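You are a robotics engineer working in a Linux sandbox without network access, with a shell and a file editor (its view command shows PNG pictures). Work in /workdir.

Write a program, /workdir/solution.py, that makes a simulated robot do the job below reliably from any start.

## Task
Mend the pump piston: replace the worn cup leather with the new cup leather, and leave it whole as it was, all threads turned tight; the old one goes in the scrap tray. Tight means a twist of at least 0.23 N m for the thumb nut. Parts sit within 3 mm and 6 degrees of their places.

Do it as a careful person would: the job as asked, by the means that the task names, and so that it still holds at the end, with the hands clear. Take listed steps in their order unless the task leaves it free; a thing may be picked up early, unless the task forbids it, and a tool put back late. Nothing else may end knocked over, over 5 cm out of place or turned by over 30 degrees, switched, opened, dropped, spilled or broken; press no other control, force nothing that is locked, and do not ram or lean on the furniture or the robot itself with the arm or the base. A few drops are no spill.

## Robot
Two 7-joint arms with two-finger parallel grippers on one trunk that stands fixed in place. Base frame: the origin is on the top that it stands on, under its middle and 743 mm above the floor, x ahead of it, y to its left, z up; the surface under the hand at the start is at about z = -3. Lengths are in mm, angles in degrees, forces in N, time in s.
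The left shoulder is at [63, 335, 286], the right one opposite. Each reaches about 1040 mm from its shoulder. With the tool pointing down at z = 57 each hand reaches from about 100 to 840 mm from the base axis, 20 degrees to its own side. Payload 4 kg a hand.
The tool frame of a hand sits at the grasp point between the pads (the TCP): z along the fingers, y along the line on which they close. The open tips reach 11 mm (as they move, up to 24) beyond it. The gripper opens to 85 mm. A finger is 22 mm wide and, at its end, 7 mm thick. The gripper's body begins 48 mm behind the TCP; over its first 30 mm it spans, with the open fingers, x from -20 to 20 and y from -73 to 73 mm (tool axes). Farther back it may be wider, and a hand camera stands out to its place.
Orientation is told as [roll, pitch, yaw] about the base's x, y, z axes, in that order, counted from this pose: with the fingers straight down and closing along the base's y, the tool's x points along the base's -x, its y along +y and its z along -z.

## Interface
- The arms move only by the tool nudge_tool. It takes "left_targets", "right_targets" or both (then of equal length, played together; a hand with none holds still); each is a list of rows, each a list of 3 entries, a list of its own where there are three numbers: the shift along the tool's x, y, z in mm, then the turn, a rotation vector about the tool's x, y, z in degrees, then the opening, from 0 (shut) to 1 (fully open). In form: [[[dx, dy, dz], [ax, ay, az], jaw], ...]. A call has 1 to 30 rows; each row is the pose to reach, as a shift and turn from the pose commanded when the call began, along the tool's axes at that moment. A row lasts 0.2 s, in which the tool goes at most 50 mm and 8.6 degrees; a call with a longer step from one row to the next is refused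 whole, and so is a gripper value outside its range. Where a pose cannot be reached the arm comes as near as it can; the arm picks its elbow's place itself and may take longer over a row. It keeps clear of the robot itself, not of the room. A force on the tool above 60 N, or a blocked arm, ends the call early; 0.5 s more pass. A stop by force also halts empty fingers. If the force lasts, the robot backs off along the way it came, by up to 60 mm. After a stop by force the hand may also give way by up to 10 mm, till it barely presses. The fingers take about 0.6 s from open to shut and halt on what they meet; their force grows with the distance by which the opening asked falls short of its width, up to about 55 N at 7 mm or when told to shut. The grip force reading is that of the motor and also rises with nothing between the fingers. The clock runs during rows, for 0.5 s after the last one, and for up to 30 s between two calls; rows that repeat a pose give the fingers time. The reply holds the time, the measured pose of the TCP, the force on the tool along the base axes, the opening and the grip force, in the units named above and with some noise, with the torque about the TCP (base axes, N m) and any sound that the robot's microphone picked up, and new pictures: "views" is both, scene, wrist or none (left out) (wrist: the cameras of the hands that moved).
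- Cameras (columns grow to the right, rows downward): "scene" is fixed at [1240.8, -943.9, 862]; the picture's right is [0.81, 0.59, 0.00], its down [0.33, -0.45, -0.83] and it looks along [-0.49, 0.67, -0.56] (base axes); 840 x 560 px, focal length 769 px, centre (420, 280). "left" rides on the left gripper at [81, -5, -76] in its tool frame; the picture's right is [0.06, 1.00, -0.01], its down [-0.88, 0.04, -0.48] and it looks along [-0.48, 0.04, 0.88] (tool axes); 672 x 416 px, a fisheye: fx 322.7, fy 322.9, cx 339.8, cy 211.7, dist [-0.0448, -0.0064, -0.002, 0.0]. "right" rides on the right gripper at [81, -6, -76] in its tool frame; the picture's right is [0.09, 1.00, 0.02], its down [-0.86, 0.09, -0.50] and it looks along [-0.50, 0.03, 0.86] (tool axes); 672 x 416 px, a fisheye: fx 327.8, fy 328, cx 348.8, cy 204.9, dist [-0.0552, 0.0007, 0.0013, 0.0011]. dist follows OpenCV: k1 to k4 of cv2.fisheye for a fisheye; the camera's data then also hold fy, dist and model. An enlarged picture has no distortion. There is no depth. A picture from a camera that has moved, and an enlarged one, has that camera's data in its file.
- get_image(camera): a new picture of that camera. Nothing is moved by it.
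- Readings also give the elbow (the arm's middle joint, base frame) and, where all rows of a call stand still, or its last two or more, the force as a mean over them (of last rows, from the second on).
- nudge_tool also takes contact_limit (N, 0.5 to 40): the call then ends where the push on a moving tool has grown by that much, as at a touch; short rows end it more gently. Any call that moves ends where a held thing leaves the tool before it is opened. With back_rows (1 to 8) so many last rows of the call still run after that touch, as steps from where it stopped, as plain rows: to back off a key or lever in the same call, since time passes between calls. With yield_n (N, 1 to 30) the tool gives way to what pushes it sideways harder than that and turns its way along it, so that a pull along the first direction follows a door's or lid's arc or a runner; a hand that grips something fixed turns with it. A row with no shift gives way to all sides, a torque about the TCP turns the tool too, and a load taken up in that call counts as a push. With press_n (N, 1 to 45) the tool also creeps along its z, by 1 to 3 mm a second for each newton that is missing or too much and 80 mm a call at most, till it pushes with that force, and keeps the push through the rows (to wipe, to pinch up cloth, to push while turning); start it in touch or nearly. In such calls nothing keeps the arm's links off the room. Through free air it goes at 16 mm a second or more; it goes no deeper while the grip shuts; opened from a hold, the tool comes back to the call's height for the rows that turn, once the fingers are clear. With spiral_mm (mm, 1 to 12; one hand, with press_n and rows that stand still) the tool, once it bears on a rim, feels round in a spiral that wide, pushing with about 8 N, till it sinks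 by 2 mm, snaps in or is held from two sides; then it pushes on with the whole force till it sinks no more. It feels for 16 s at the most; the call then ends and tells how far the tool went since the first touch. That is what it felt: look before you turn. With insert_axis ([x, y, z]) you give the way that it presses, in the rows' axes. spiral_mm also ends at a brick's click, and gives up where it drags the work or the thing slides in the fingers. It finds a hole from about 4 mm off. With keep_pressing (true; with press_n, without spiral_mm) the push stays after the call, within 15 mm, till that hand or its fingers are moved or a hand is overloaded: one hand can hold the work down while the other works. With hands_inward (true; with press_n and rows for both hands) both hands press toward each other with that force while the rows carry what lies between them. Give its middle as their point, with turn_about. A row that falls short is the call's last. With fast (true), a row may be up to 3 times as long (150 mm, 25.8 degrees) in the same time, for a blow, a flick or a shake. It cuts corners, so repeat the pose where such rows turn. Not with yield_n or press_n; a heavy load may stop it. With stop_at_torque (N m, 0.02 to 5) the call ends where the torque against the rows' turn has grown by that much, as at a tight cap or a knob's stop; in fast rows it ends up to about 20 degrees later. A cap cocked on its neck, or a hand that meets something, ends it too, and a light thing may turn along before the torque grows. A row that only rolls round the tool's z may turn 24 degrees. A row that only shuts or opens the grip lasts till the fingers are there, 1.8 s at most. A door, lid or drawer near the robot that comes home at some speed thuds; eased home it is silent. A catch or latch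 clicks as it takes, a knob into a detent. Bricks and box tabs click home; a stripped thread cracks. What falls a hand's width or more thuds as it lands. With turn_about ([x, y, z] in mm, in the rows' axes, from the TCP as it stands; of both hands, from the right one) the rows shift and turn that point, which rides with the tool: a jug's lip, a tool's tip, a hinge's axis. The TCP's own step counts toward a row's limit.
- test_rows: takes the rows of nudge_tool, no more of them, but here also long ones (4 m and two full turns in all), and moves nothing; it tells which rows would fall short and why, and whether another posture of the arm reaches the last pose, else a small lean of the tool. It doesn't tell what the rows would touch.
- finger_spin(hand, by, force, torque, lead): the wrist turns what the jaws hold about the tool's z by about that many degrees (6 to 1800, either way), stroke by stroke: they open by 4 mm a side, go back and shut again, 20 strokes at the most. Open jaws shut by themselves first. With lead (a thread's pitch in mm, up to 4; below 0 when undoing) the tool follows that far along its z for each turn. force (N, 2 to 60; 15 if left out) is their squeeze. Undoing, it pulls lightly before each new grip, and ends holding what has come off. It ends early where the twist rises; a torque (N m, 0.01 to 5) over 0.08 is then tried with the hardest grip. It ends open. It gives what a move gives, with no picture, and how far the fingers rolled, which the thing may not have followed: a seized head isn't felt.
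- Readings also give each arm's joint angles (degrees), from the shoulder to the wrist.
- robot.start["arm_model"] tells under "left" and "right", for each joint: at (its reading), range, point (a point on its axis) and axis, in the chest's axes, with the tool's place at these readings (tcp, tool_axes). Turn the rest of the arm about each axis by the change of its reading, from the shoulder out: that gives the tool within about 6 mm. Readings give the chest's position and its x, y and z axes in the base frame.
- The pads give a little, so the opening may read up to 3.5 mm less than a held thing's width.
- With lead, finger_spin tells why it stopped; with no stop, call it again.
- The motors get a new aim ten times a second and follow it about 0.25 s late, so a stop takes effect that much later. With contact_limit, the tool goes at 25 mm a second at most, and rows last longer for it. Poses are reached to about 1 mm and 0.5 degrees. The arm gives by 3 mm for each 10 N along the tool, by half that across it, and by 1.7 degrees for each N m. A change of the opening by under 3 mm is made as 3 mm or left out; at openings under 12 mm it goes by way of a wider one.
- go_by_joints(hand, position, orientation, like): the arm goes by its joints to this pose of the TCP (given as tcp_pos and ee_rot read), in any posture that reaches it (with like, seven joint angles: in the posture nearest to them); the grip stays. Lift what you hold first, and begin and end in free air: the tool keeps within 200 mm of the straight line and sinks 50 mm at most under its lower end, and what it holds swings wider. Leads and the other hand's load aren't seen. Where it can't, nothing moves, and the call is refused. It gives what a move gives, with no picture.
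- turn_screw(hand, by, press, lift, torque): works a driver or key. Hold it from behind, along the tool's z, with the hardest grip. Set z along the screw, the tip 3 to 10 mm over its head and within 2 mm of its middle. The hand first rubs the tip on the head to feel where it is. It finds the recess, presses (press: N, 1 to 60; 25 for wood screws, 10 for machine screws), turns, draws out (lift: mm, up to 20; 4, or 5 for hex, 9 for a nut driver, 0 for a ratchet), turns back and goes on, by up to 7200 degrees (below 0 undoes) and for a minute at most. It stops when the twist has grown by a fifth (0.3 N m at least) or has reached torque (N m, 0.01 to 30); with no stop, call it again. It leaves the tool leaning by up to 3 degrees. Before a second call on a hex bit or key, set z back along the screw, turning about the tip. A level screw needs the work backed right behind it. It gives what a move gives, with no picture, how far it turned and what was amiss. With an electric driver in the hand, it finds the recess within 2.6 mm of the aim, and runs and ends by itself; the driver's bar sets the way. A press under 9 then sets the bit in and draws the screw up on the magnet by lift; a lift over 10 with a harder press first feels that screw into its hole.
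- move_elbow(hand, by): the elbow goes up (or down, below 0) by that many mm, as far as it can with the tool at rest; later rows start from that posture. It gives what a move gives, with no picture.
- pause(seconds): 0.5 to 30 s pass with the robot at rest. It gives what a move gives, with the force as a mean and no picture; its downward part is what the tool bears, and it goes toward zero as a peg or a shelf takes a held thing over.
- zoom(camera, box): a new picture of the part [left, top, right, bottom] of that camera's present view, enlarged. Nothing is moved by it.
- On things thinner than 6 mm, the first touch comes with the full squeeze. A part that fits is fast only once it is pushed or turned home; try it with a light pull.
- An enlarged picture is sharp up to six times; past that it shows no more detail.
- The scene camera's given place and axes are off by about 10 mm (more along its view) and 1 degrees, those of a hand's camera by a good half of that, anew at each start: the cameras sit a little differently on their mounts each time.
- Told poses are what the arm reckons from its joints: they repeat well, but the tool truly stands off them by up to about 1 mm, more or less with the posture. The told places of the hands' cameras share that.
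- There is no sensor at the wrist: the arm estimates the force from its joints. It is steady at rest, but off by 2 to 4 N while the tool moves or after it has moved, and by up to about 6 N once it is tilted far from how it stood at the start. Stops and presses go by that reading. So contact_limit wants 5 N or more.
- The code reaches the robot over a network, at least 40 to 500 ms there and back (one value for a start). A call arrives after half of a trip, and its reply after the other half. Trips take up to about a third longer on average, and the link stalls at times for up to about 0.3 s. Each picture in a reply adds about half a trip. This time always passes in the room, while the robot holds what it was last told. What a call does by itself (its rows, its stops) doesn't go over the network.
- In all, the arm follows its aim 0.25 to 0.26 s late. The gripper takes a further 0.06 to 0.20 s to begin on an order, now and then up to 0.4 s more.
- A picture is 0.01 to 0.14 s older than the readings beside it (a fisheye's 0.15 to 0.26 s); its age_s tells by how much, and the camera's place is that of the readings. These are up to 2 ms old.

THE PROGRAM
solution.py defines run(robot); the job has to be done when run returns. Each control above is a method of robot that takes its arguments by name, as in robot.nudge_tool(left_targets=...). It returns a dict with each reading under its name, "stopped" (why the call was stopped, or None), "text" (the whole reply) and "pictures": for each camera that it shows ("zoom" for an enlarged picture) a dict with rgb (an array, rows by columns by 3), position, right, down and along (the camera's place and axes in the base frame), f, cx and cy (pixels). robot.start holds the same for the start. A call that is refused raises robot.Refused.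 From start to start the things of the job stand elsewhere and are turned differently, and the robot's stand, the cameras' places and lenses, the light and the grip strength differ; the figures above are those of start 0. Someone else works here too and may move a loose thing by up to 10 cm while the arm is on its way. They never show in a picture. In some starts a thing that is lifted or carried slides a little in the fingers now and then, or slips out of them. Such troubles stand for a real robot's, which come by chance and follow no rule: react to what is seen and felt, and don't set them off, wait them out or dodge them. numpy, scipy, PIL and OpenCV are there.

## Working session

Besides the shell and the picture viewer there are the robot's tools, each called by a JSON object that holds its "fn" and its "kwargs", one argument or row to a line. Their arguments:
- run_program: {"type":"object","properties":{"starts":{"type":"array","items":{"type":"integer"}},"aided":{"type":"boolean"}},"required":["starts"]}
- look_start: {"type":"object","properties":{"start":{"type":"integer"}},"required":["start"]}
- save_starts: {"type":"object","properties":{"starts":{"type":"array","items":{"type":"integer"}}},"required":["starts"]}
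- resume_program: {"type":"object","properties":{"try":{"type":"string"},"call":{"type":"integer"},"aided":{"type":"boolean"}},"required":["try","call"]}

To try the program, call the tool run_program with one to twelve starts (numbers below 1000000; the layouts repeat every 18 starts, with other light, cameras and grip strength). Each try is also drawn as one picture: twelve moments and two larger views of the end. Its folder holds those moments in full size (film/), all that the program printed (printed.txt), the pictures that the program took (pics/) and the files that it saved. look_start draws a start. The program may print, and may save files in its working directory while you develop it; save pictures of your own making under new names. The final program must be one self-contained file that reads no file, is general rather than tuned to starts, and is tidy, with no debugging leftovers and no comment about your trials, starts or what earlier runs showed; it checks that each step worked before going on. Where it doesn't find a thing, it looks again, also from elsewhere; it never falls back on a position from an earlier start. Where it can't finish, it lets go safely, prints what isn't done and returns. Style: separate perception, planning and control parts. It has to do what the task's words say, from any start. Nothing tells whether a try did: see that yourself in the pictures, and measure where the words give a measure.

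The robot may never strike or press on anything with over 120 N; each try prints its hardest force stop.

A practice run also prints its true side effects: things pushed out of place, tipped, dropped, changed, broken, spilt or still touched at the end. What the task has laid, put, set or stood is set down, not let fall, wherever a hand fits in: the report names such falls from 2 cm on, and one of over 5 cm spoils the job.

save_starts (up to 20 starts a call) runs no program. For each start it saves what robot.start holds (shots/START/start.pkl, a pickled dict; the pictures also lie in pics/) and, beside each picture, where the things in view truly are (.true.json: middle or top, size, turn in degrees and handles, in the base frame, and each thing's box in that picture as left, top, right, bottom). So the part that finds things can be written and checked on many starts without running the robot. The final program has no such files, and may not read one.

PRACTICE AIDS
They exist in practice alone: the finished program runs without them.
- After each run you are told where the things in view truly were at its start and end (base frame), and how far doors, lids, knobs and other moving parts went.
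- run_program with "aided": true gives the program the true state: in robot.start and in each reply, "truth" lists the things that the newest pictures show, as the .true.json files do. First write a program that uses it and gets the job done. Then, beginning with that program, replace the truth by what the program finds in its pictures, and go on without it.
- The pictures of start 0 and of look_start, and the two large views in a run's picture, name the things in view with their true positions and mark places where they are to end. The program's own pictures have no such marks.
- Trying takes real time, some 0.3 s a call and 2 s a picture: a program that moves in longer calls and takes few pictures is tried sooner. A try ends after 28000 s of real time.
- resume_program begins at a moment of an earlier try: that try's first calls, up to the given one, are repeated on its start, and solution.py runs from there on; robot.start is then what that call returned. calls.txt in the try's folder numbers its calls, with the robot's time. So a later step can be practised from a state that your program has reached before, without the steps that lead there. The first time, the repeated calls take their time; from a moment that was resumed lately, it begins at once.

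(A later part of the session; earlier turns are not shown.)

```bash
cd /workdir && cat dev/src/30_control.py dev/src/20_planning.py
```

```text
# ======================================================================================
# Control
# ======================================================================================

TOOL_DOWN = np.diag([-1.0, 1.0, -1.0])


class Hand:
    """One arm with its gripper. Rows count from the commanded pose, so that is kept here."""

    MAX_ROWS = 30
    MAX_CALL_TURN = 150

    def __init__(self, robot, side):
        self.robot, self.side = robot, side
        self.reading = robot.start
        self.opening = min(self.width, FULL_OPENING)
        self.aim_p, self.aim_axes = self.p, self.axes
        self.arm = ArmModel(robot.start, side)
        self.first_view = View.of(robot.start["pictures"][side], (self.p, self.axes, self.width))
        self.camera_error = np.zeros(6)
        self.part = self.load = None  # what it holds, and that part's solid in the tool frame

    def read(self, name):
        return np.array(self.reading[f"{self.side}_{name}"], float)

    @property
    def p(self):
        return self.read("tcp_pos")

    @property
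    def axes(self):
        return Rotation.from_euler("xyz", self.read("ee_rot"), degrees=True).as_matrix() @ TOOL_DOWN

    @property
    def pose(self):
        return Pose.of(self.aim_p, self.aim_axes)

    @property
    def width(self):
        return float(self.read("width"))

    @property
    def squeezes(self):
        return self.read("grip_force") > 1.5

    @property
    def grips(self):
        """Whether the fingers hold something, and not just the rod or each other."""
        by_faces = self.load is not None and abs(self.load.axis[1]) > 0.7
        return self.squeezes and self.width > (2 if by_faces else 14)

    @property
    def carried(self):
        return self.load.moved(self.p, self.axes)

    @property
    def boxes(self):
        return hand_boxes(self.width if self.part else self.opening, self.load)

    @property
    def cloud(self):
        wrist = self.p - self.arm.hand * self.axes[:, 2]
        return np.vstack([hand_cloud(self.pose, self.width), limb_cloud(self.arm.shoulder, self.read("elbow"), wrist)])

    @property
    def joints(self):
        return self.read("joint angles")

    def call(self, control, **arguments):
        """Run a control that moves the hand by itself."""
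        self.reading = getattr(self.robot, control)(hand=self.side, **arguments)
        self.aim_p, self.aim_axes = self.p, self.axes

    def follow(self, poses, bound=False, **options):
        """Go through poses, one row each. Returns why the motion was stopped, or None."""
        poses = list(poses)
        while poses:
            rows = list(itertools.takewhile(lambda row: np.linalg.norm(row[1]) < self.MAX_CALL_TURN,
                                            map(self._row, poses[:self.MAX_ROWS])))
            batch, poses = poses[:len(rows)], poses[len(rows):]
            self.reading = self.robot.nudge_tool(**{f"{self.side}_targets": rows}, **options)
            stopped = self.reading["stopped"]
            if "out of reach" in self.reading["text"]:
                stopped = stopped or "out of reach"
            self._keep_aim(batch, stopped or "press_n" in options, bound and stopped != "out of reach")
            if stopped:
                return stopped
        return None

    def _row(self, pose):
        return [(self.aim_axes.T @ (pose.p - self.aim_p)).tolist(),
                turn_vector(self.aim_axes.T @ pose.axes).tolist(),
                float(np.clip(self.opening / FULL_OPENING, 0, 1))]

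    def _keep_aim(self, batch, cut_short, bound):
        """Reckon the commanded pose after a call, and draw it toward the measured one."""
        if cut_short:
            last = min(batch, key=lambda pose: np.linalg.norm(pose.p - self.p))
            way = unit(batch[-1].p - self.aim_p)
            aim = last.p + way * (way @ (self.p - last.p))
        else:
            last, aim = batch[-1], batch[-1].p
        miss, twist = self.p - aim, turn_vector(self.axes @ last.axes.T)
        if bound:
            miss, twist = np.zeros(3), np.zeros(3)
        self.aim_p = aim + miss * (0.25 if np.linalg.norm(miss) < 2.5 else 1.0)
        self.aim_axes = turn(twist * (0.25 if np.linalg.norm(twist) < 1.2 else 1.0)) @ last.axes

    def go(self, *goals, step=30.0, turn_step=7.5, settle=0, **options):
        """Go through goals on straight lines; a goal's heading counts from the one before."""
        start = replace(self.pose, heading=goals[0].heading - wrap(goals[0].heading - self.pose.heading))
        return self.follow(subdivided([start, *goals], step, turn_step) + [goals[-1]] * settle, **options)

    def move(self, *goals, **options):
        """Go through free air, where a stop or a lost part is a mishap."""
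        stopped = self.go(*goals, **options)
        self.check_hold()
        if stopped:
            raise Trouble(f"the {self.side} hand was stopped: {stopped}")

    def check_hold(self):
        if self.part and not self.grips:
            raise Trouble(f"the {self.part.name} slipped out of the fingers")

    def lower_to(self, z, **options):
        self.go(self.pose.raised(z - self.pose.p[2]), bound=True, **options)
        self.check_hold()

    def feel_for_hole(self):
        self.follow([self.pose] * 2, press_n=8, spiral_mm=4, insert_axis=(self.axes.T @ -UP).tolist())
        self.check_hold()

    def wriggle_to(self, z):
        """Press the held part lightly down to a height, turning it to and fro."""
        for force in (6, 12, 12):
            if self.p[2] > z + 3:
                swings = [replace(self.pose, heading=self.pose.heading + by) for by in (0, 32, -32, 0)]
                self.follow(subdivided(swings, 30, 8), press_n=force)
                self.check_hold()

    def comes_along(self, pull):
        """Whether what the fingers hold follows a short pull upward; if not, the pull is taken back."""
        before = self.p[2]
        self.go(self.pose.raised(pull), bound=True, settle=1)
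        if self.p[2] - before > pull / 2:
            return True
        self.go(self.pose.raised(-pull), bound=True)
        return False

    def spin(self, middle, turned, z, **options):
        """Roll the upright tool to a heading so far from a middle one, and meanwhile go to a height."""
        start = replace(self.pose, heading=middle + wrap(self.pose.heading - middle))
        return self.follow(subdivided([start, Pose(at_height(start.p, z), middle + turned)], 30, 22), **options)

    def tightens(self, pitch, torque):
        """Run the nut between the fingers down its thread; whether it got as tight as a torque."""
        self.call("finger_spin", by=1800, force=30, lead=pitch, torque=torque)
        self.opening = self.width
        return "rose to the torque asked for" in (self.reading["stopped"] or "")

    def swing_to(self, pose, bend=1):
        """Go to a pose in free air by the joints, into the posture with the elbow up."""
        orientation = Rotation.from_matrix(pose.axes @ TOOL_DOWN).as_euler("xyz", degrees=True)
        self.call("go_by_joints", position=pose.p.tolist(), orientation=orientation.tolist(),
                  like=self.arm.posture(pose, bend).tolist())

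    def raise_elbow(self):
        if abs(self.joints[2]) > 20:
            self.call("move_elbow", by=300)

    def look(self, target=None, radius=50.0):
        """The hand camera's whole picture, or the part of it round a target, enlarged."""
        if target is None:
            picture = self.robot.get_image(camera=self.side)["pictures"][self.side]
        else:
            p, axes, _ = self.first_view.hand
            view, target = self.first_view.corrected(self.camera_error), p + axes @ self.axes.T @ (target - self.p)
            half = min(radius * view.pixels_per_mm(target), view.size.min() / 2)
            middle = np.clip(view.project(target), half, view.size - half)
            picture = self.robot.zoom(camera=self.side, box=[*(middle - half), *(middle + half)])["pictures"]["zoom"]
        return View.of(picture, (self.p, self.axes, self.width)).corrected(self.camera_error)

    def set_opening(self, opening):
        self.opening = float(np.clip(opening, 0, FULL_OPENING))
        row = [[0, 0, 0], [0, 0, 0], self.opening / FULL_OPENING]
        self.reading = self.robot.nudge_tool(**{f"{self.side}_targets": [row, row]})


# ======================================================================================
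# Planning
# ======================================================================================

HIGH = 370.0  # a little above the height at which the hands start


def subdivided(path, step, turn_step=7.5):
    """The poses along a path, without its first, at most a step apart."""
    poses = []
    for a, b in zip(path, path[1:]):
        swing = np.hypot(b.heading - a.heading, b.tilt - a.tilt)
        count = int(max(np.linalg.norm(b.p - a.p) / step, swing / turn_step)) + 1
        poses += [between(a, b, (k + 1) / count) for k in range(count)]
    return poses


def between(a, b, share):
    return Pose(a.p + share * (b.p - a.p), a.heading + share * (b.heading - a.heading),
                a.tilt + share * (b.tilt - a.tilt))


class ArmModel:
    """What an arm reaches with its elbow up, and where its links are then."""

    def __init__(self, start, side):
        model = start["arm_model"][side]
        chest, chest_axes = np.array(start["chest position"]), np.array(start["chest axes"])
        points = chest + np.array(model["point"]) @ chest_axes
        self.shoulder = at_height(points[0], points[1][2])
        self.upper = np.linalg.norm(points[3] - points[1])
        self.fore = np.linalg.norm(points[5] - points[3])
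        self.hand = np.linalg.norm(chest + np.array(model["tcp"]) @ chest_axes - points[5])
        self.sense = float(np.sign(model["axis"][0][2]))

    def azimuth(self, p):
        return bearing(p - self.shoulder)

    def unwound(self, pose, joints=None):
        """The pose with its heading counted so that turning to it keeps off the wrist's stop."""
        middle = self.azimuth(pose.p)
        if joints is not None:
            middle += self.sense * (joints[6] + joints[4] * np.cos(np.radians(joints[5])))
        return replace(pose, heading=middle + wrap(pose.heading - middle))

    def links(self, pose):
        """The places of the elbow and the wrist, or None out of reach."""
        wrist = pose.p - self.hand * pose.axes[:, 2]
        span = np.linalg.norm(wrist - self.shoulder)
        if not 270 < span < self.upper + self.fore - 8 or apart(wrist, self.shoulder) < 150:
            return None
        way = (wrist - self.shoulder) / span
        along = (self.upper ** 2 - self.fore ** 2 + span ** 2) / (2 * span)
        rise = unit(UP - way * way[2]) * np.sqrt(self.upper ** 2 - along ** 2)
        return self.shoulder + along * way + rise, wrist

    def posture(self, pose, bend=1):
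        """The seven joint angles at a pose, with the wrist bent one way (1) or the other (-1)."""
        links = self.links(pose)
        if links is None:
            return None
        elbow, wrist = links
        azimuth = self.azimuth(wrist)
        upper, fore, side = unit(elbow - self.shoulder), unit(wrist - elbow), level(azimuth + 90)
        x, y, z = pose.axes.T
        under = np.cross(side, fore)
        roll = bearing([bend * z @ under, -bend * z @ side])
        bent = np.cos(np.radians(roll)) * under - np.sin(np.radians(roll)) * side
        hinge = np.cross(fore, bent)
        return np.array([self.sense * azimuth, bearing([upper[2], upper @ level(azimuth)]), 0.0,
                         angle_between(upper, fore), self.sense * roll, bearing([z @ fore, z @ bent]),
                         self.sense * bearing([-y @ hinge, x @ hinge])])

    def reaches(self, pose, bend=1):
        """Whether the arm takes the pose well away from its stops and from a straight wrist."""
        joints = self.posture(pose, bend)
        return joints is not None and abs(joints[1]) < 115 and 14 < abs(joints[5]) < 108 and abs(joints[6]) < 160

    def follows(self, poses):
        """Whether the arm gets through the poses with no jump of its wrist."""
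        postures = [self.posture(pose) for pose in poses]
        if any(joints is None or abs(joints[5]) < 8 or abs(joints[6]) > 170 for joints in postures):
            return False
        return np.abs(np.diff(postures, axis=0)[:, 6]).max(initial=0) < 90

    def drawn_in(self, pose):
        """The pose, moved toward or away from the shoulder as little as it takes to reach it."""
        outward = level(self.azimuth(pose.p))
        moved = (pose.shifted(by * outward) for by in sorted(range(-400, 201, 10), key=abs))
        return next((pose for pose in moved if self.reaches(pose)), pose)

    def arc(self, a, b):
        """Poses from a to b that swing round the shoulder."""
        first, last = self.azimuth(a.p), self.azimuth(b.p)
        poses = []
        for share in np.linspace(0, 1, len(subdivided([a, b], 25.0, 15.0)) + 1):
            radius = (1 - share) * apart(a.p, self.shoulder) + share * apart(b.p, self.shoulder)
            pose, outward = between(a, b, share), level(first + share * (last - first))
            poses.append(replace(pose, p=at_height(self.shoulder + radius * outward, pose.p[2])))
        return poses

    @property
    def rest(self):
        """A pose high up on the arm's own side."""
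        azimuth = 0.0 if self.shoulder[1] > 0 else -15.0
        return Pose(at_height(self.shoulder + 450 * level(azimuth), HIGH), azimuth)


def column(p, radius, low, high):
    """Points on an upright cylinder's wall and top."""
    rings = [(radius, z) for z in np.arange(high, low, -15)] + [(r, high) for r in np.arange(0.1, radius, 10)]
    return np.array([at_height(p, z) + r * level(angle) for r, z in rings
                     for angle in np.linspace(0, 360, int(r) + 2)])


def cloud_of(solid):
    """Points on the outside of a solid."""
    first, second = across(solid.axis)
    points = np.vstack([column(np.zeros(3), outer, low - 1, high) for _, outer, low, high in solid.tubes])
    return solid.foot + points @ np.array([first, second, solid.axis])


def robot_cloud(arms):
    """Points on the mast and on the arms' pedestals."""
    return np.vstack([column(np.zeros(3), 30, 0, 700), column(np.zeros(3), 48, 0, 110)]
                     + [column(arm.shoulder, 65, 0, arm.shoulder[2] + 60) for arm in arms])


def hand_boxes(opening, load=None):
    """The hand and its wrist, and a load given in the tool frame, as boxes."""
    boxes = [finger_boxes(opening), BODY_BOXES]
    if load is not None:
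        points = cloud_of(load)
        boxes.append([(piece.min(0), piece.max(0)) for piece in np.array_split(points[points[:, 0].argsort()], 4)])
    return np.vstack(boxes)


def gap(pose, boxes, cloud, most=60.0):
    """The least distance from boxes in the tool frame to points; below zero inside them."""
    points = (cloud - pose.p) @ pose.axes
    points = points[((points > boxes[:, 0].min(0) - most) & (points < boxes[:, 1].max(0) + most)).all(1), None]
    outside = np.maximum(boxes[:, 0] - points, points - boxes[:, 1])
    return float((np.linalg.norm(outside.clip(0), axis=2) + outside.max(2).clip(None, 0)).min(initial=most))


def ways(arm, start, goal, sloping):
    """Ways up, over and down to a goal, the more direct first; sloping ones keep as low as they can."""
    lower, upper = sorted((start, goal), key=lambda end: end.p[2])
    low, high = min(lower.p[2], HIGH), min(upper.p[2], HIGH)
    for z in [*np.arange(high, HIGH + 25, 25), *np.arange(high - 40, low, -40)]:
        tops = [replace(end, p=at_height(end.p, z)) for end in (start, goal)]
        over = arm.arc(*tops)
        for level_part in (55, 95) if sloping and z == high else ():
            yield [pose.raised(-np.clip(2 * (apart(pose.p, upper.p) - level_part), 0, z - low)) for pose in over]
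        yield over
        if z < high:
            yield arm.arc(*(end.raised(max(z - end.p[2], 0)) for end in (start, goal)))
        if max(abs(start.tilt), abs(goal.tilt)) > 5:
            upright = arm.arc(*(replace(top, tilt=0) for top in tops))
            yield [tops[0], *upright, tops[1]]
            yield upright


def route(arm, start, goal, boxes, cloud, sloping=False, margin=20.0):
    """The first way to a goal that keeps a margin, or else the clearest; None if all are blocked.

    Near an end that has less room than the margin, less is asked for.
    """
    ends = [(end.p, room - 0.25 * abs(room)) for end in (start, goal) for room in [gap(end, boxes, cloud)]]
    least_lack, best = np.inf, None
    low = min(start.p[2], goal.p[2]) + 30
    for way in ways(arm, start, goal, sloping):
        way = [pose if pose.p[2] < low and arm.links(pose) else arm.drawn_in(pose)
               for pose in subdivided([start, *way, goal], 30.0, 15.0)]
        if not arm.follows(way):
            continue
        rooms = np.array([gap(pose, boxes, cloud, margin) for pose in way])
        wanted = np.array([min(margin, *(room + 0.15 * apart(pose.p, p) for p, room in ends)) for pose in way])
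        if (rooms > wanted.clip(None, 0)).all() and (wanted - rooms).max() < least_lack:
            least_lack, best = (wanted - rooms).max(), [start, *way, goal]
        if least_lack <= 0:
            break
    return best


def lookout(arm, target, turned, height):
    """A pose at a height whose camera, turned from the arm's direction, has a target well in view."""
    heading = arm.azimuth(target) + turned
    back = 0.4 * (height + 76 - target[2]) - 81
    return arm.drawn_in(Pose(at_height(target + back * level(heading), height), heading))
```

```bash
cd /workdir && cat dev/src/00_geometry.py dev/src/10_perception.py
```

```text
"""Mend the pump piston: take the stack off its rod, swap the cup leather, build it up again.

The file has five parts: geometry, perception, planning, control and the job itself.
Lengths are in mm, angles in degrees, forces in N, all in the robot's base frame.
"""
import itertools
from dataclasses import dataclass, replace
from functools import cached_property

import cv2
import numpy as np
from scipy import ndimage
from scipy.optimize import least_squares
from scipy.spatial import KDTree
from scipy.spatial.transform import Rotation

# ======================================================================================
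# Geometry
# ======================================================================================

UP = np.array([0.0, 0.0, 1.0])
FULL_OPENING = 85.0


class Trouble(Exception):
    """A step did not work."""


def unit(v):
    return v / (np.linalg.norm(v, axis=-1, keepdims=True) + 1e-12)


def wrap(angle, period=360.0):
    return (angle + period / 2) % period - period / 2


def bearing(v):
    return float(np.degrees(np.arctan2(v[1], v[0])))


def level(heading):
    """The level unit vector of a bearing."""
    return np.array([np.cos(np.radians(heading)), np.sin(np.radians(heading)), 0.0])


def at_height(p, z):
    return np.array([p[0], p[1], z], float)


def apart(a, b):
    """The distance of two points as seen from above."""
    return float(np.hypot(a[0] - b[0], a[1] - b[1]))


def angle_between(a, b):
    return float(np.degrees(np.arccos(np.clip(unit(a) @ unit(b), -1, 1))))


def turn(vector):
    return Rotation.from_rotvec(vector, degrees=True).as_matrix()


def turn_vector(matrix):
    return Rotation.from_matrix(matrix).as_rotvec(degrees=True)


def across(axis):
    """Two unit vectors at right angles to an axis and to each other."""
    first = unit(np.cross(np.eye(3)[np.argmin(np.abs(axis))], axis))
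    return first, np.cross(axis, first)


@dataclass(frozen=True, eq=False)
class Pose:
    """A tool pose with the fingers closing on a level line.

    The hand's camera lies toward heading; tilt swings the fingertips from straight down
    toward heading.
    """
    p: np.ndarray
    heading: float
    tilt: float = 0.0

    @cached_property
    def axes(self):
        ahead, t = level(self.heading), np.radians(self.tilt)
        x, z = np.cos(t) * ahead + np.sin(t) * UP, np.sin(t) * ahead - np.cos(t) * UP
        return np.column_stack([x, level(self.heading - 90), z])

    @staticmethod
    def of(p, axes):
        return Pose(p, bearing(axes[:, 1]) + 90, bearing([-axes[2, 2], axes[2, 0]]))

    def shifted(self, by):
        return replace(self, p=self.p + by)

    def raised(self, by):
        return self.shifted(by * UP)


def tip_reach(opening):
    """How far the fingertips stand beyond the TCP; they swing on links of 57 mm."""
    return float(np.sqrt(57.15 ** 2 - (opening / 2 - 5.4) ** 2) - 32.9)


def finger_boxes(opening):
    """The fingers and the palm as boxes (low corner, high corner) in the tool frame."""
    half, tip = opening / 2, tip_reach(opening)
    finger = [((-11, half, tip - 38), (11, half + 7, tip)),
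              ((-8, half + 7, tip - 38), (8, half + 13, tip - 6)),
              ((-14, half + 1, tip - 54), (14, half + 32, tip - 37)),
              ((-14, min(half, 20), -84), (14, 62 + half / 4, tip - 54))]
    mirrored = [((a[0], -b[1], a[2]), (b[0], -a[1], b[2])) for a, b in finger]
    return np.array(finger + mirrored + [((-20, -42, -90), (20, 42, -48))], float)


BODY_BOXES = np.array([((-40, -40, -260), (40, 40, -88)), ((38, -16, -110), (95, 16, -70)),
                       ((-58, -20, -112), (-35, 20, -70)), ((35, -48, -152), (82, 48, -126)),
                       ((-48, -48, -355), (48, 48, -260))], float)


# ======================================================================================
# Perception
# ======================================================================================

@dataclass(frozen=True, eq=False)
class View:
    """A picture with its camera, the hand (TCP, axes, opening) that it rides on, and solids in the way."""
    picture: dict
    eye: np.ndarray
    axes: np.ndarray
    hand: tuple = None
    cover: tuple = ()

    @staticmethod
    def of(picture, hand=None):
        axes = np.column_stack([picture[name] for name in ("right", "down", "along")])
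        return View(picture, np.array(picture["position"], float), axes, hand)

    def corrected(self, error):
        """The view with its camera shifted and turned along the camera's own axes."""
        return replace(self, eye=self.eye + self.axes @ error[:3], axes=self.axes @ turn(error[3:]))

    def past(self, *solids):
        """The view, with these solids known to hide what is behind them."""
        return replace(self, cover=solids)

    def coarsened(self, p, pixels_per_mm):
        """The view with its picture shrunk to so many pixels a millimetre at a place."""
        lens, by = self.picture, pixels_per_mm / self.pixels_per_mm(p)
        if by >= 1:
            return self
        rgb = cv2.resize(lens["rgb"], None, fx=by, fy=by, interpolation=cv2.INTER_AREA)
        return replace(self, picture=dict(lens, rgb=rgb, f=by * lens["f"], fy=by * lens.get("fy", lens["f"]),
                                          cx=by * (lens["cx"] + 0.5) - 0.5, cy=by * (lens["cy"] + 0.5) - 0.5))

    def project(self, points):
        lens, q = self.picture, (points - self.eye) @ self.axes
        if lens.get("model") == "fisheye":
            off = np.hypot(q[..., 0], q[..., 1]) + 1e-9
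            angle = np.minimum(np.arctan2(off, q[..., 2]), 1.6)
            gain = angle * np.polyval([*lens["dist"][::-1], 1], angle ** 2) / off
        else:
            gain = 1 / np.maximum(q[..., 2], 1.0)
        return q[..., :2] * gain[..., None] * [lens["f"], lens.get("fy", lens["f"])] + [lens["cx"], lens["cy"]]

    def pixels_per_mm(self, p):
        return self.picture["f"] / np.linalg.norm(p - self.eye)

    @property
    def size(self):
        return np.array(self.picture["rgb"].shape[1::-1])

    def shows(self, points):
        """Which points lie in the picture, and neither behind the fingers nor behind its cover."""
        pixels = self.project(points)
        shown = ((pixels > 2) & (pixels < self.size - 3)).all(-1)
        for solid in self.cover:
            shown &= ~solid.hides(points, self.eye)
        if self.hand is not None:
            p, axes, opening = self.hand
            eye, ways = (self.eye - p) @ axes, (points - self.eye) @ axes + 1e-9
            for box in finger_boxes(opening):
                ends = (box - eye) / ways[..., None, :]
                shown &= ends.min(-2).max(-1) > np.minimum(ends.max(-2).min(-1), 1)
        return shown

    def lookup(self, image, points):
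        pixels = np.clip(np.rint(self.project(points)), 0, self.size - 1).astype(int)
        return image[pixels[..., 1], pixels[..., 0]]

    @cached_property
    def tones(self):
        """The picture on a log scale, on which contrast does not hang on the light."""
        return cv2.GaussianBlur(np.log(np.float32(self.picture["rgb"]) + 12), (0, 0), 1.0)

    @cached_property
    def edges(self):
        """Per pixel a complex number: its size tells how clear an edge is, its angle is twice the edge normal's."""
        slope = cv2.Scharr(self.tones, -1, 1, 0) / 32 + 1j * cv2.Scharr(self.tones, -1, 0, 1) / 32
        power = (np.abs(slope) ** 2).sum(-1)
        return (slope ** 2).sum(-1) / (power + 4 * np.median(power) + 2e-4)

    def normals(self, points, tangents):
        along = unit(self.project(points + 0.1 * tangents) - self.project(points))
        return along[:, ::-1] * [1, -1]

    def edge_fit(self, points, normals):
        """How clearly an edge runs through each point, across its normal in the picture."""
        return (self.lookup(self.edges, points) * (normals[:, 0] - 1j * normals[:, 1]) ** 2).real


@dataclass(frozen=True, eq=False)
class Solid:
    """Tubes on a common axis; each row holds inner radius, outer radius, low end and high end."""
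    tubes: np.ndarray
    foot: np.ndarray
    axis: np.ndarray

    @property
    def radius(self):
        return self.tubes[:, 1].max()

    @property
    def height(self):
        return self.tubes[:, 3].max()

    def at(self, height):
        return self.foot + height * self.axis

    @property
    def middle(self):
        return self.at((self.tubes[:, 2].min() + self.height) / 2)

    @property
    def lean(self):
        return angle_between(self.axis, UP)

    @property
    def lowest(self):
        return self.foot[2] + (self.tubes[:, 2:] * self.axis[2] - self.tubes[:, [1]] * np.hypot(*self.axis[:2])).min()

    def pointing(self, axis):
        """The solid turned about its middle onto another axis."""
        turned = replace(self, axis=axis)
        return turned.moved(self.middle - turned.middle)

    def resting(self, p):
        """The solid with its middle over a point and its lowest point at that height."""
        return self.moved(p - at_height(self.middle, self.lowest))

    def moved(self, shift, rotation=np.eye(3), about=np.zeros(3)):
        return Solid(self.tubes, about + shift + rotation @ (self.foot - about), rotation @ self.axis)

    def outline(self, eye, spacing, silhouette=False):
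        """Points and tangents of the rims and flanks seen from a place: all, or those against the background."""
        first, second = across(self.axis)
        to_eye = np.array([first, second]) @ (eye - self.foot)
        points, tangents = [], []
        for inner, outer, low, high in self.tubes:
            for radius, height in itertools.product((inner, outer), (low, high)):
                angles = np.linspace(0, 2 * np.pi, int(2 * np.pi * radius / spacing), endpoint=False)
                spokes = np.outer(np.cos(angles), first) + np.outer(np.sin(angles), second)
                points.append(self.at(height) + radius * spokes)
                tangents.append(np.cross(self.axis, spokes))
            if np.linalg.norm(to_eye) > 1.3 * outer:
                heights = np.arange(low + spacing / 2, high, spacing)
                for side in (-1, 1):
                    angle = np.radians(bearing(to_eye)) + side * np.arccos(outer / np.linalg.norm(to_eye))
                    points.append(self.at(heights[:, None]) + outer * (np.cos(angle) * first + np.sin(angle) * second))
                    tangents.append(np.tile(self.axis, (len(heights), 1)))
        points, tangents = np.vstack(points), np.vstack(tangents)
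        seen = ~self.hides(points + silhouette * (points - eye), eye)
        return points[seen], tangents[seen]

    def surface(self, eye):
        """Points spread over the faces that can be seen from a place."""
        first, second = across(self.axis)
        points = []
        for (inner, outer, low, high), share in itertools.product(self.tubes, (0.3, 0.8)):
            ring = inner + share * (outer - inner)
            for radius, height, width in ((ring, low, outer - inner), (ring, high, outer - inner),
                                          (outer, low + share * (high - low), high - low)):
                angles = np.linspace(0, 2 * np.pi, int(radius * width / 8), endpoint=False)[:, None]
                points.append(self.at(height) + radius * (np.cos(angles) * first + np.sin(angles) * second))
        points = np.vstack(points)
        return points[~self.hides(points, eye)]

    def hides(self, points, eye, skin=0.15):
        frame = np.array([*across(self.axis), self.axis])
        start, way = (points - self.foot) @ frame.T, (eye - points) @ frame.T + 1e-9
        nearest = -(start[:, :2] * way[:, :2]).sum(1) / (way[:, :2] ** 2).sum(1)
        hidden = np.zeros(len(points), bool)
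        for inner, outer, low, high in self.tubes:
            ends = np.sort(np.clip((np.array([[low + skin], [high - skin]]) - start[:, 2]) / way[:, 2], 0, 1), 0)
            shares = np.vstack([ends, np.clip(nearest, *ends)])
            radii = np.linalg.norm(start[:, :2] + shares[..., None] * way[:, :2], axis=-1)
            hidden |= (ends[1] > ends[0]) & (radii.min(0) < outer - skin) & (radii.max(0) > inner + skin)
        return hidden


def shown_outline(view, solid, spacing, silhouette=False):
    """The outline's points that a view shows, their normals in the picture, and their share."""
    points, tangents = solid.outline(view.eye, spacing, silhouette)
    shown = view.shows(points)
    return points[shown], view.normals(points[shown], tangents[shown]), shown.mean()


def agreement(view, solid, shifts=np.zeros((1, 3)), spacing=1.0, silhouette=False):
    """How well the picture's edges follow the solid's outline, from 0 to 1, for each shift."""
    points, normals, share = shown_outline(view, solid, spacing, silhouette)
    if share < 0.4:
        return np.zeros(len(shifts))
    return view.edge_fit(points + shifts[:, None], normals).mean(1)


def nearest_edges(view, pixels, normals, reach):
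    """How far along its normal the likeliest edge lies from each pixel, and how clear it is."""
    steps = np.arange(-2 * reach, 2 * reach + 0.1, 0.25)
    track = np.float32(pixels[:, None] + steps[:, None] * normals[:, None])
    profile = cv2.remap(view.tones, track, None, cv2.INTER_CUBIC, borderMode=cv2.BORDER_REPLICATE)
    slope = np.linalg.norm(ndimage.gaussian_filter1d(profile, 2, axis=1, order=1, mode="nearest"), axis=2) / 0.25
    crest = slope >= ndimage.maximum_filter1d(slope, 7, axis=1)
    merit = crest * slope ** 2 / (slope ** 2 + 0.04 ** 2) * np.exp(-0.5 * (steps / reach) ** 2)
    return steps[merit.argmax(1)], merit.max(1)


def edge_misfit(view, solid, reach):
    """Pair the outline with edges within reach; gives the misfit as a function of view and solid."""
    points, normals, _ = shown_outline(view, solid, 1.0)
    if len(points) < 10:
        return lambda *_: np.zeros(0)
    reach = max(reach * view.pixels_per_mm(solid.middle), 1.2)
    pixels = view.project(points)
    gaps, clarity = nearest_edges(view, pixels, normals, reach)

    def misfit(new_view, new):
        rotation = turn(np.degrees(np.cross(solid.axis, new.axis)))
        moved = new.foot + new.radius / solid.radius * (points - solid.foot) @ rotation.T
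        miss = (((new_view.project(moved) - pixels) * normals).sum(1) - gaps) / (0.3 * reach)
        return np.sign(miss) * np.sqrt(0.2 * clarity * np.log1p(miss ** 2))

    return misfit


def adjusted(build, x, spread):
    """The numbers x for which the (view, solid) pairs of build(x) lie best on the pictures' edges."""
    first = x
    for reach in (1.5, 1.1, 0.8, 0.5, 0.4):
        misfits = [edge_misfit(view, solid, reach) for view, solid in build(x)]
        x = least_squares(lambda x: np.concatenate([(x - first) / spread] + [
            misfit(*pair) for misfit, pair in zip(misfits, build(x))]), x, max_nfev=8).x
    return x


def fitted(views, solid, rise=8.0, lean=0.01):
    """The solid moved onto the pictures' edges; rise and lean tell how far off its height and axis may be."""
    hinges = np.array(across(solid.axis))

    def moved(x):
        return solid.moved(x[:3], turn(x[3:] @ hinges), solid.middle)

    spread = np.array([8, 8, rise, lean, lean])
    return moved(adjusted(lambda x: [(view, moved(x)) for view in views], np.zeros(5), spread))


def clearness(view, solid, silhouette=False):
    """How clearly the picture shows the solid just there, from 0 to 1."""
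    return float(agreement(view.coarsened(solid.middle, 3.0), solid, silhouette=silhouette)[0])


def evidence(views, solid, share):
    """How clearly pictures show a solid, by its silhouette and for a share by all its edges."""
    return np.mean([(1 - share) * clearness(view, solid, True) + share * clearness(view, solid) for view in views])


def span(reach, step):
    return step * np.arange(-int(reach / step), int(reach / step) + 1)


def best_apart(places, scores, count, gap):
    """The indices of the best places that keep a gap between them."""
    scores, chosen = scores.astype(float), []
    while len(chosen) < count and scores.max() > 0:
        chosen.append(scores.argmax())
        scores[np.linalg.norm(places - places[chosen[-1]], axis=1) < gap] = 0
    return chosen


def located(view, solid, reach, rise, lean=0.01):
    """The solid where the picture shows it best, within reach sideways and rise in height."""
    sight = solid.middle - view.eye
    slant = sight / max(abs(sight[2]), 0.3 * np.linalg.norm(sight))
    sideways = np.array([(x, y, 0) for x in span(reach, 1.0) for y in span(reach, 1.0)])
    depths = span(rise, 0.8 * np.linalg.norm(sight) / solid.radius / np.linalg.norm(slant))
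    shifts = np.vstack([sideways + depth * slant for depth in depths])
    scores = agreement(view.coarsened(solid.middle, 1.5), solid, shifts, 3.0)
    tries = [fitted([view], solid.moved(shifts[k]), rise, lean) for k in best_apart(shifts, scores, 3, 2.5)]
    return max(tries or [solid], key=lambda found: clearness(view, found))


def lying(views, solid, side, spots, reach):
    """The solid in the pose, of all that rest within reach of some spots, that pictures show best.

    Poses in which it can lie by itself, on a face or at the lean of its side, are favoured.
    """
    coarse = [view.coarsened(spots[0], 1.0) for view in views]

    def best_first(axes, spots, reach):
        shifts = np.array(list(itertools.product(span(reach, 1.5), span(reach, 1.5), [0])))
        found = []
        for axis, spot in itertools.product(axes, spots):
            guess = solid.pointing(axis).resting(spot)
            scores = sum(agreement(view, guess, shifts, 3.0, True) for view in coarse)
            found.append((scores.max(), guess.moved(shifts[scores.argmax()])))
        return [guess for _, guess in sorted(found, key=lambda one: -one[0])]

    guesses = best_first([np.cos(lean) * UP + np.sin(lean) * level(heading) for lean in np.linspace(0, np.pi, 11)
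                          for heading in np.linspace(0, 360, int(24 * np.sin(lean)) + 1, endpoint=False)], spots, reach)
    tries = [fitted(views, guess, 2) for guess in guesses if abs(guess.axis[2]) > 0.99]
    nods = np.array(list(itertools.product(span(0.1, 0.1), repeat=2)))
    for guess in guesses[:10]:
        axes = unit(guess.axis + nods @ np.array(across(guess.axis)))
        tries.append(fitted(views, best_first(axes, [at_height(guess.middle, guess.lowest)], 5)[0], 4, 10))
    rests = np.array([0, side, 180])

    def merit(found, share):
        return evidence(views, found, share) + 0.05 * (np.abs(rests - found.lean).min() < 6)

    best = max(tries, key=lambda found: merit(found, 0.55))
    other_way = fitted(views, best.pointing(-best.axis), 4, 0.01 if abs(best.axis[2]) > 0.99 else 10)
    return max(best, other_way, key=lambda found: merit(found, 0.8))


def hue(tones):
    """Red and blue against green, of tones on the log scale."""
    return tones[..., [0, 2]] - tones[..., [1]]


def hue_of(view, solid):
    points = solid.surface(view.eye)
    points = points[view.shows(points)]
    return np.median(hue(view.lookup(view.tones, points)), axis=0) if len(points) else np.full(2, np.nan)


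def scanned(view, solid, reach, tile=60.0):
    """Level shifts of the solid, up to reach, and how well the picture agrees with each."""
    shifts, scores = [np.zeros((1, 3))], [np.zeros(1)]
    for corner in itertools.product(span(reach + tile / 2, tile), span(reach + tile / 2, tile), [0]):
        there = solid.moved(np.array(corner))
        grain = view.pixels_per_mm(there.middle)
        if view.shows(there.middle[None])[0] and grain * there.radius > 8:
            steps = span(tile / 2, 1.2 / grain)
            within = np.array(list(itertools.product(steps, steps, [0])))
            shifts.append(corner + within)
            scores.append(agreement(view, there, within, 3.0))
    return np.vstack(shifts), np.concatenate(scores)
```

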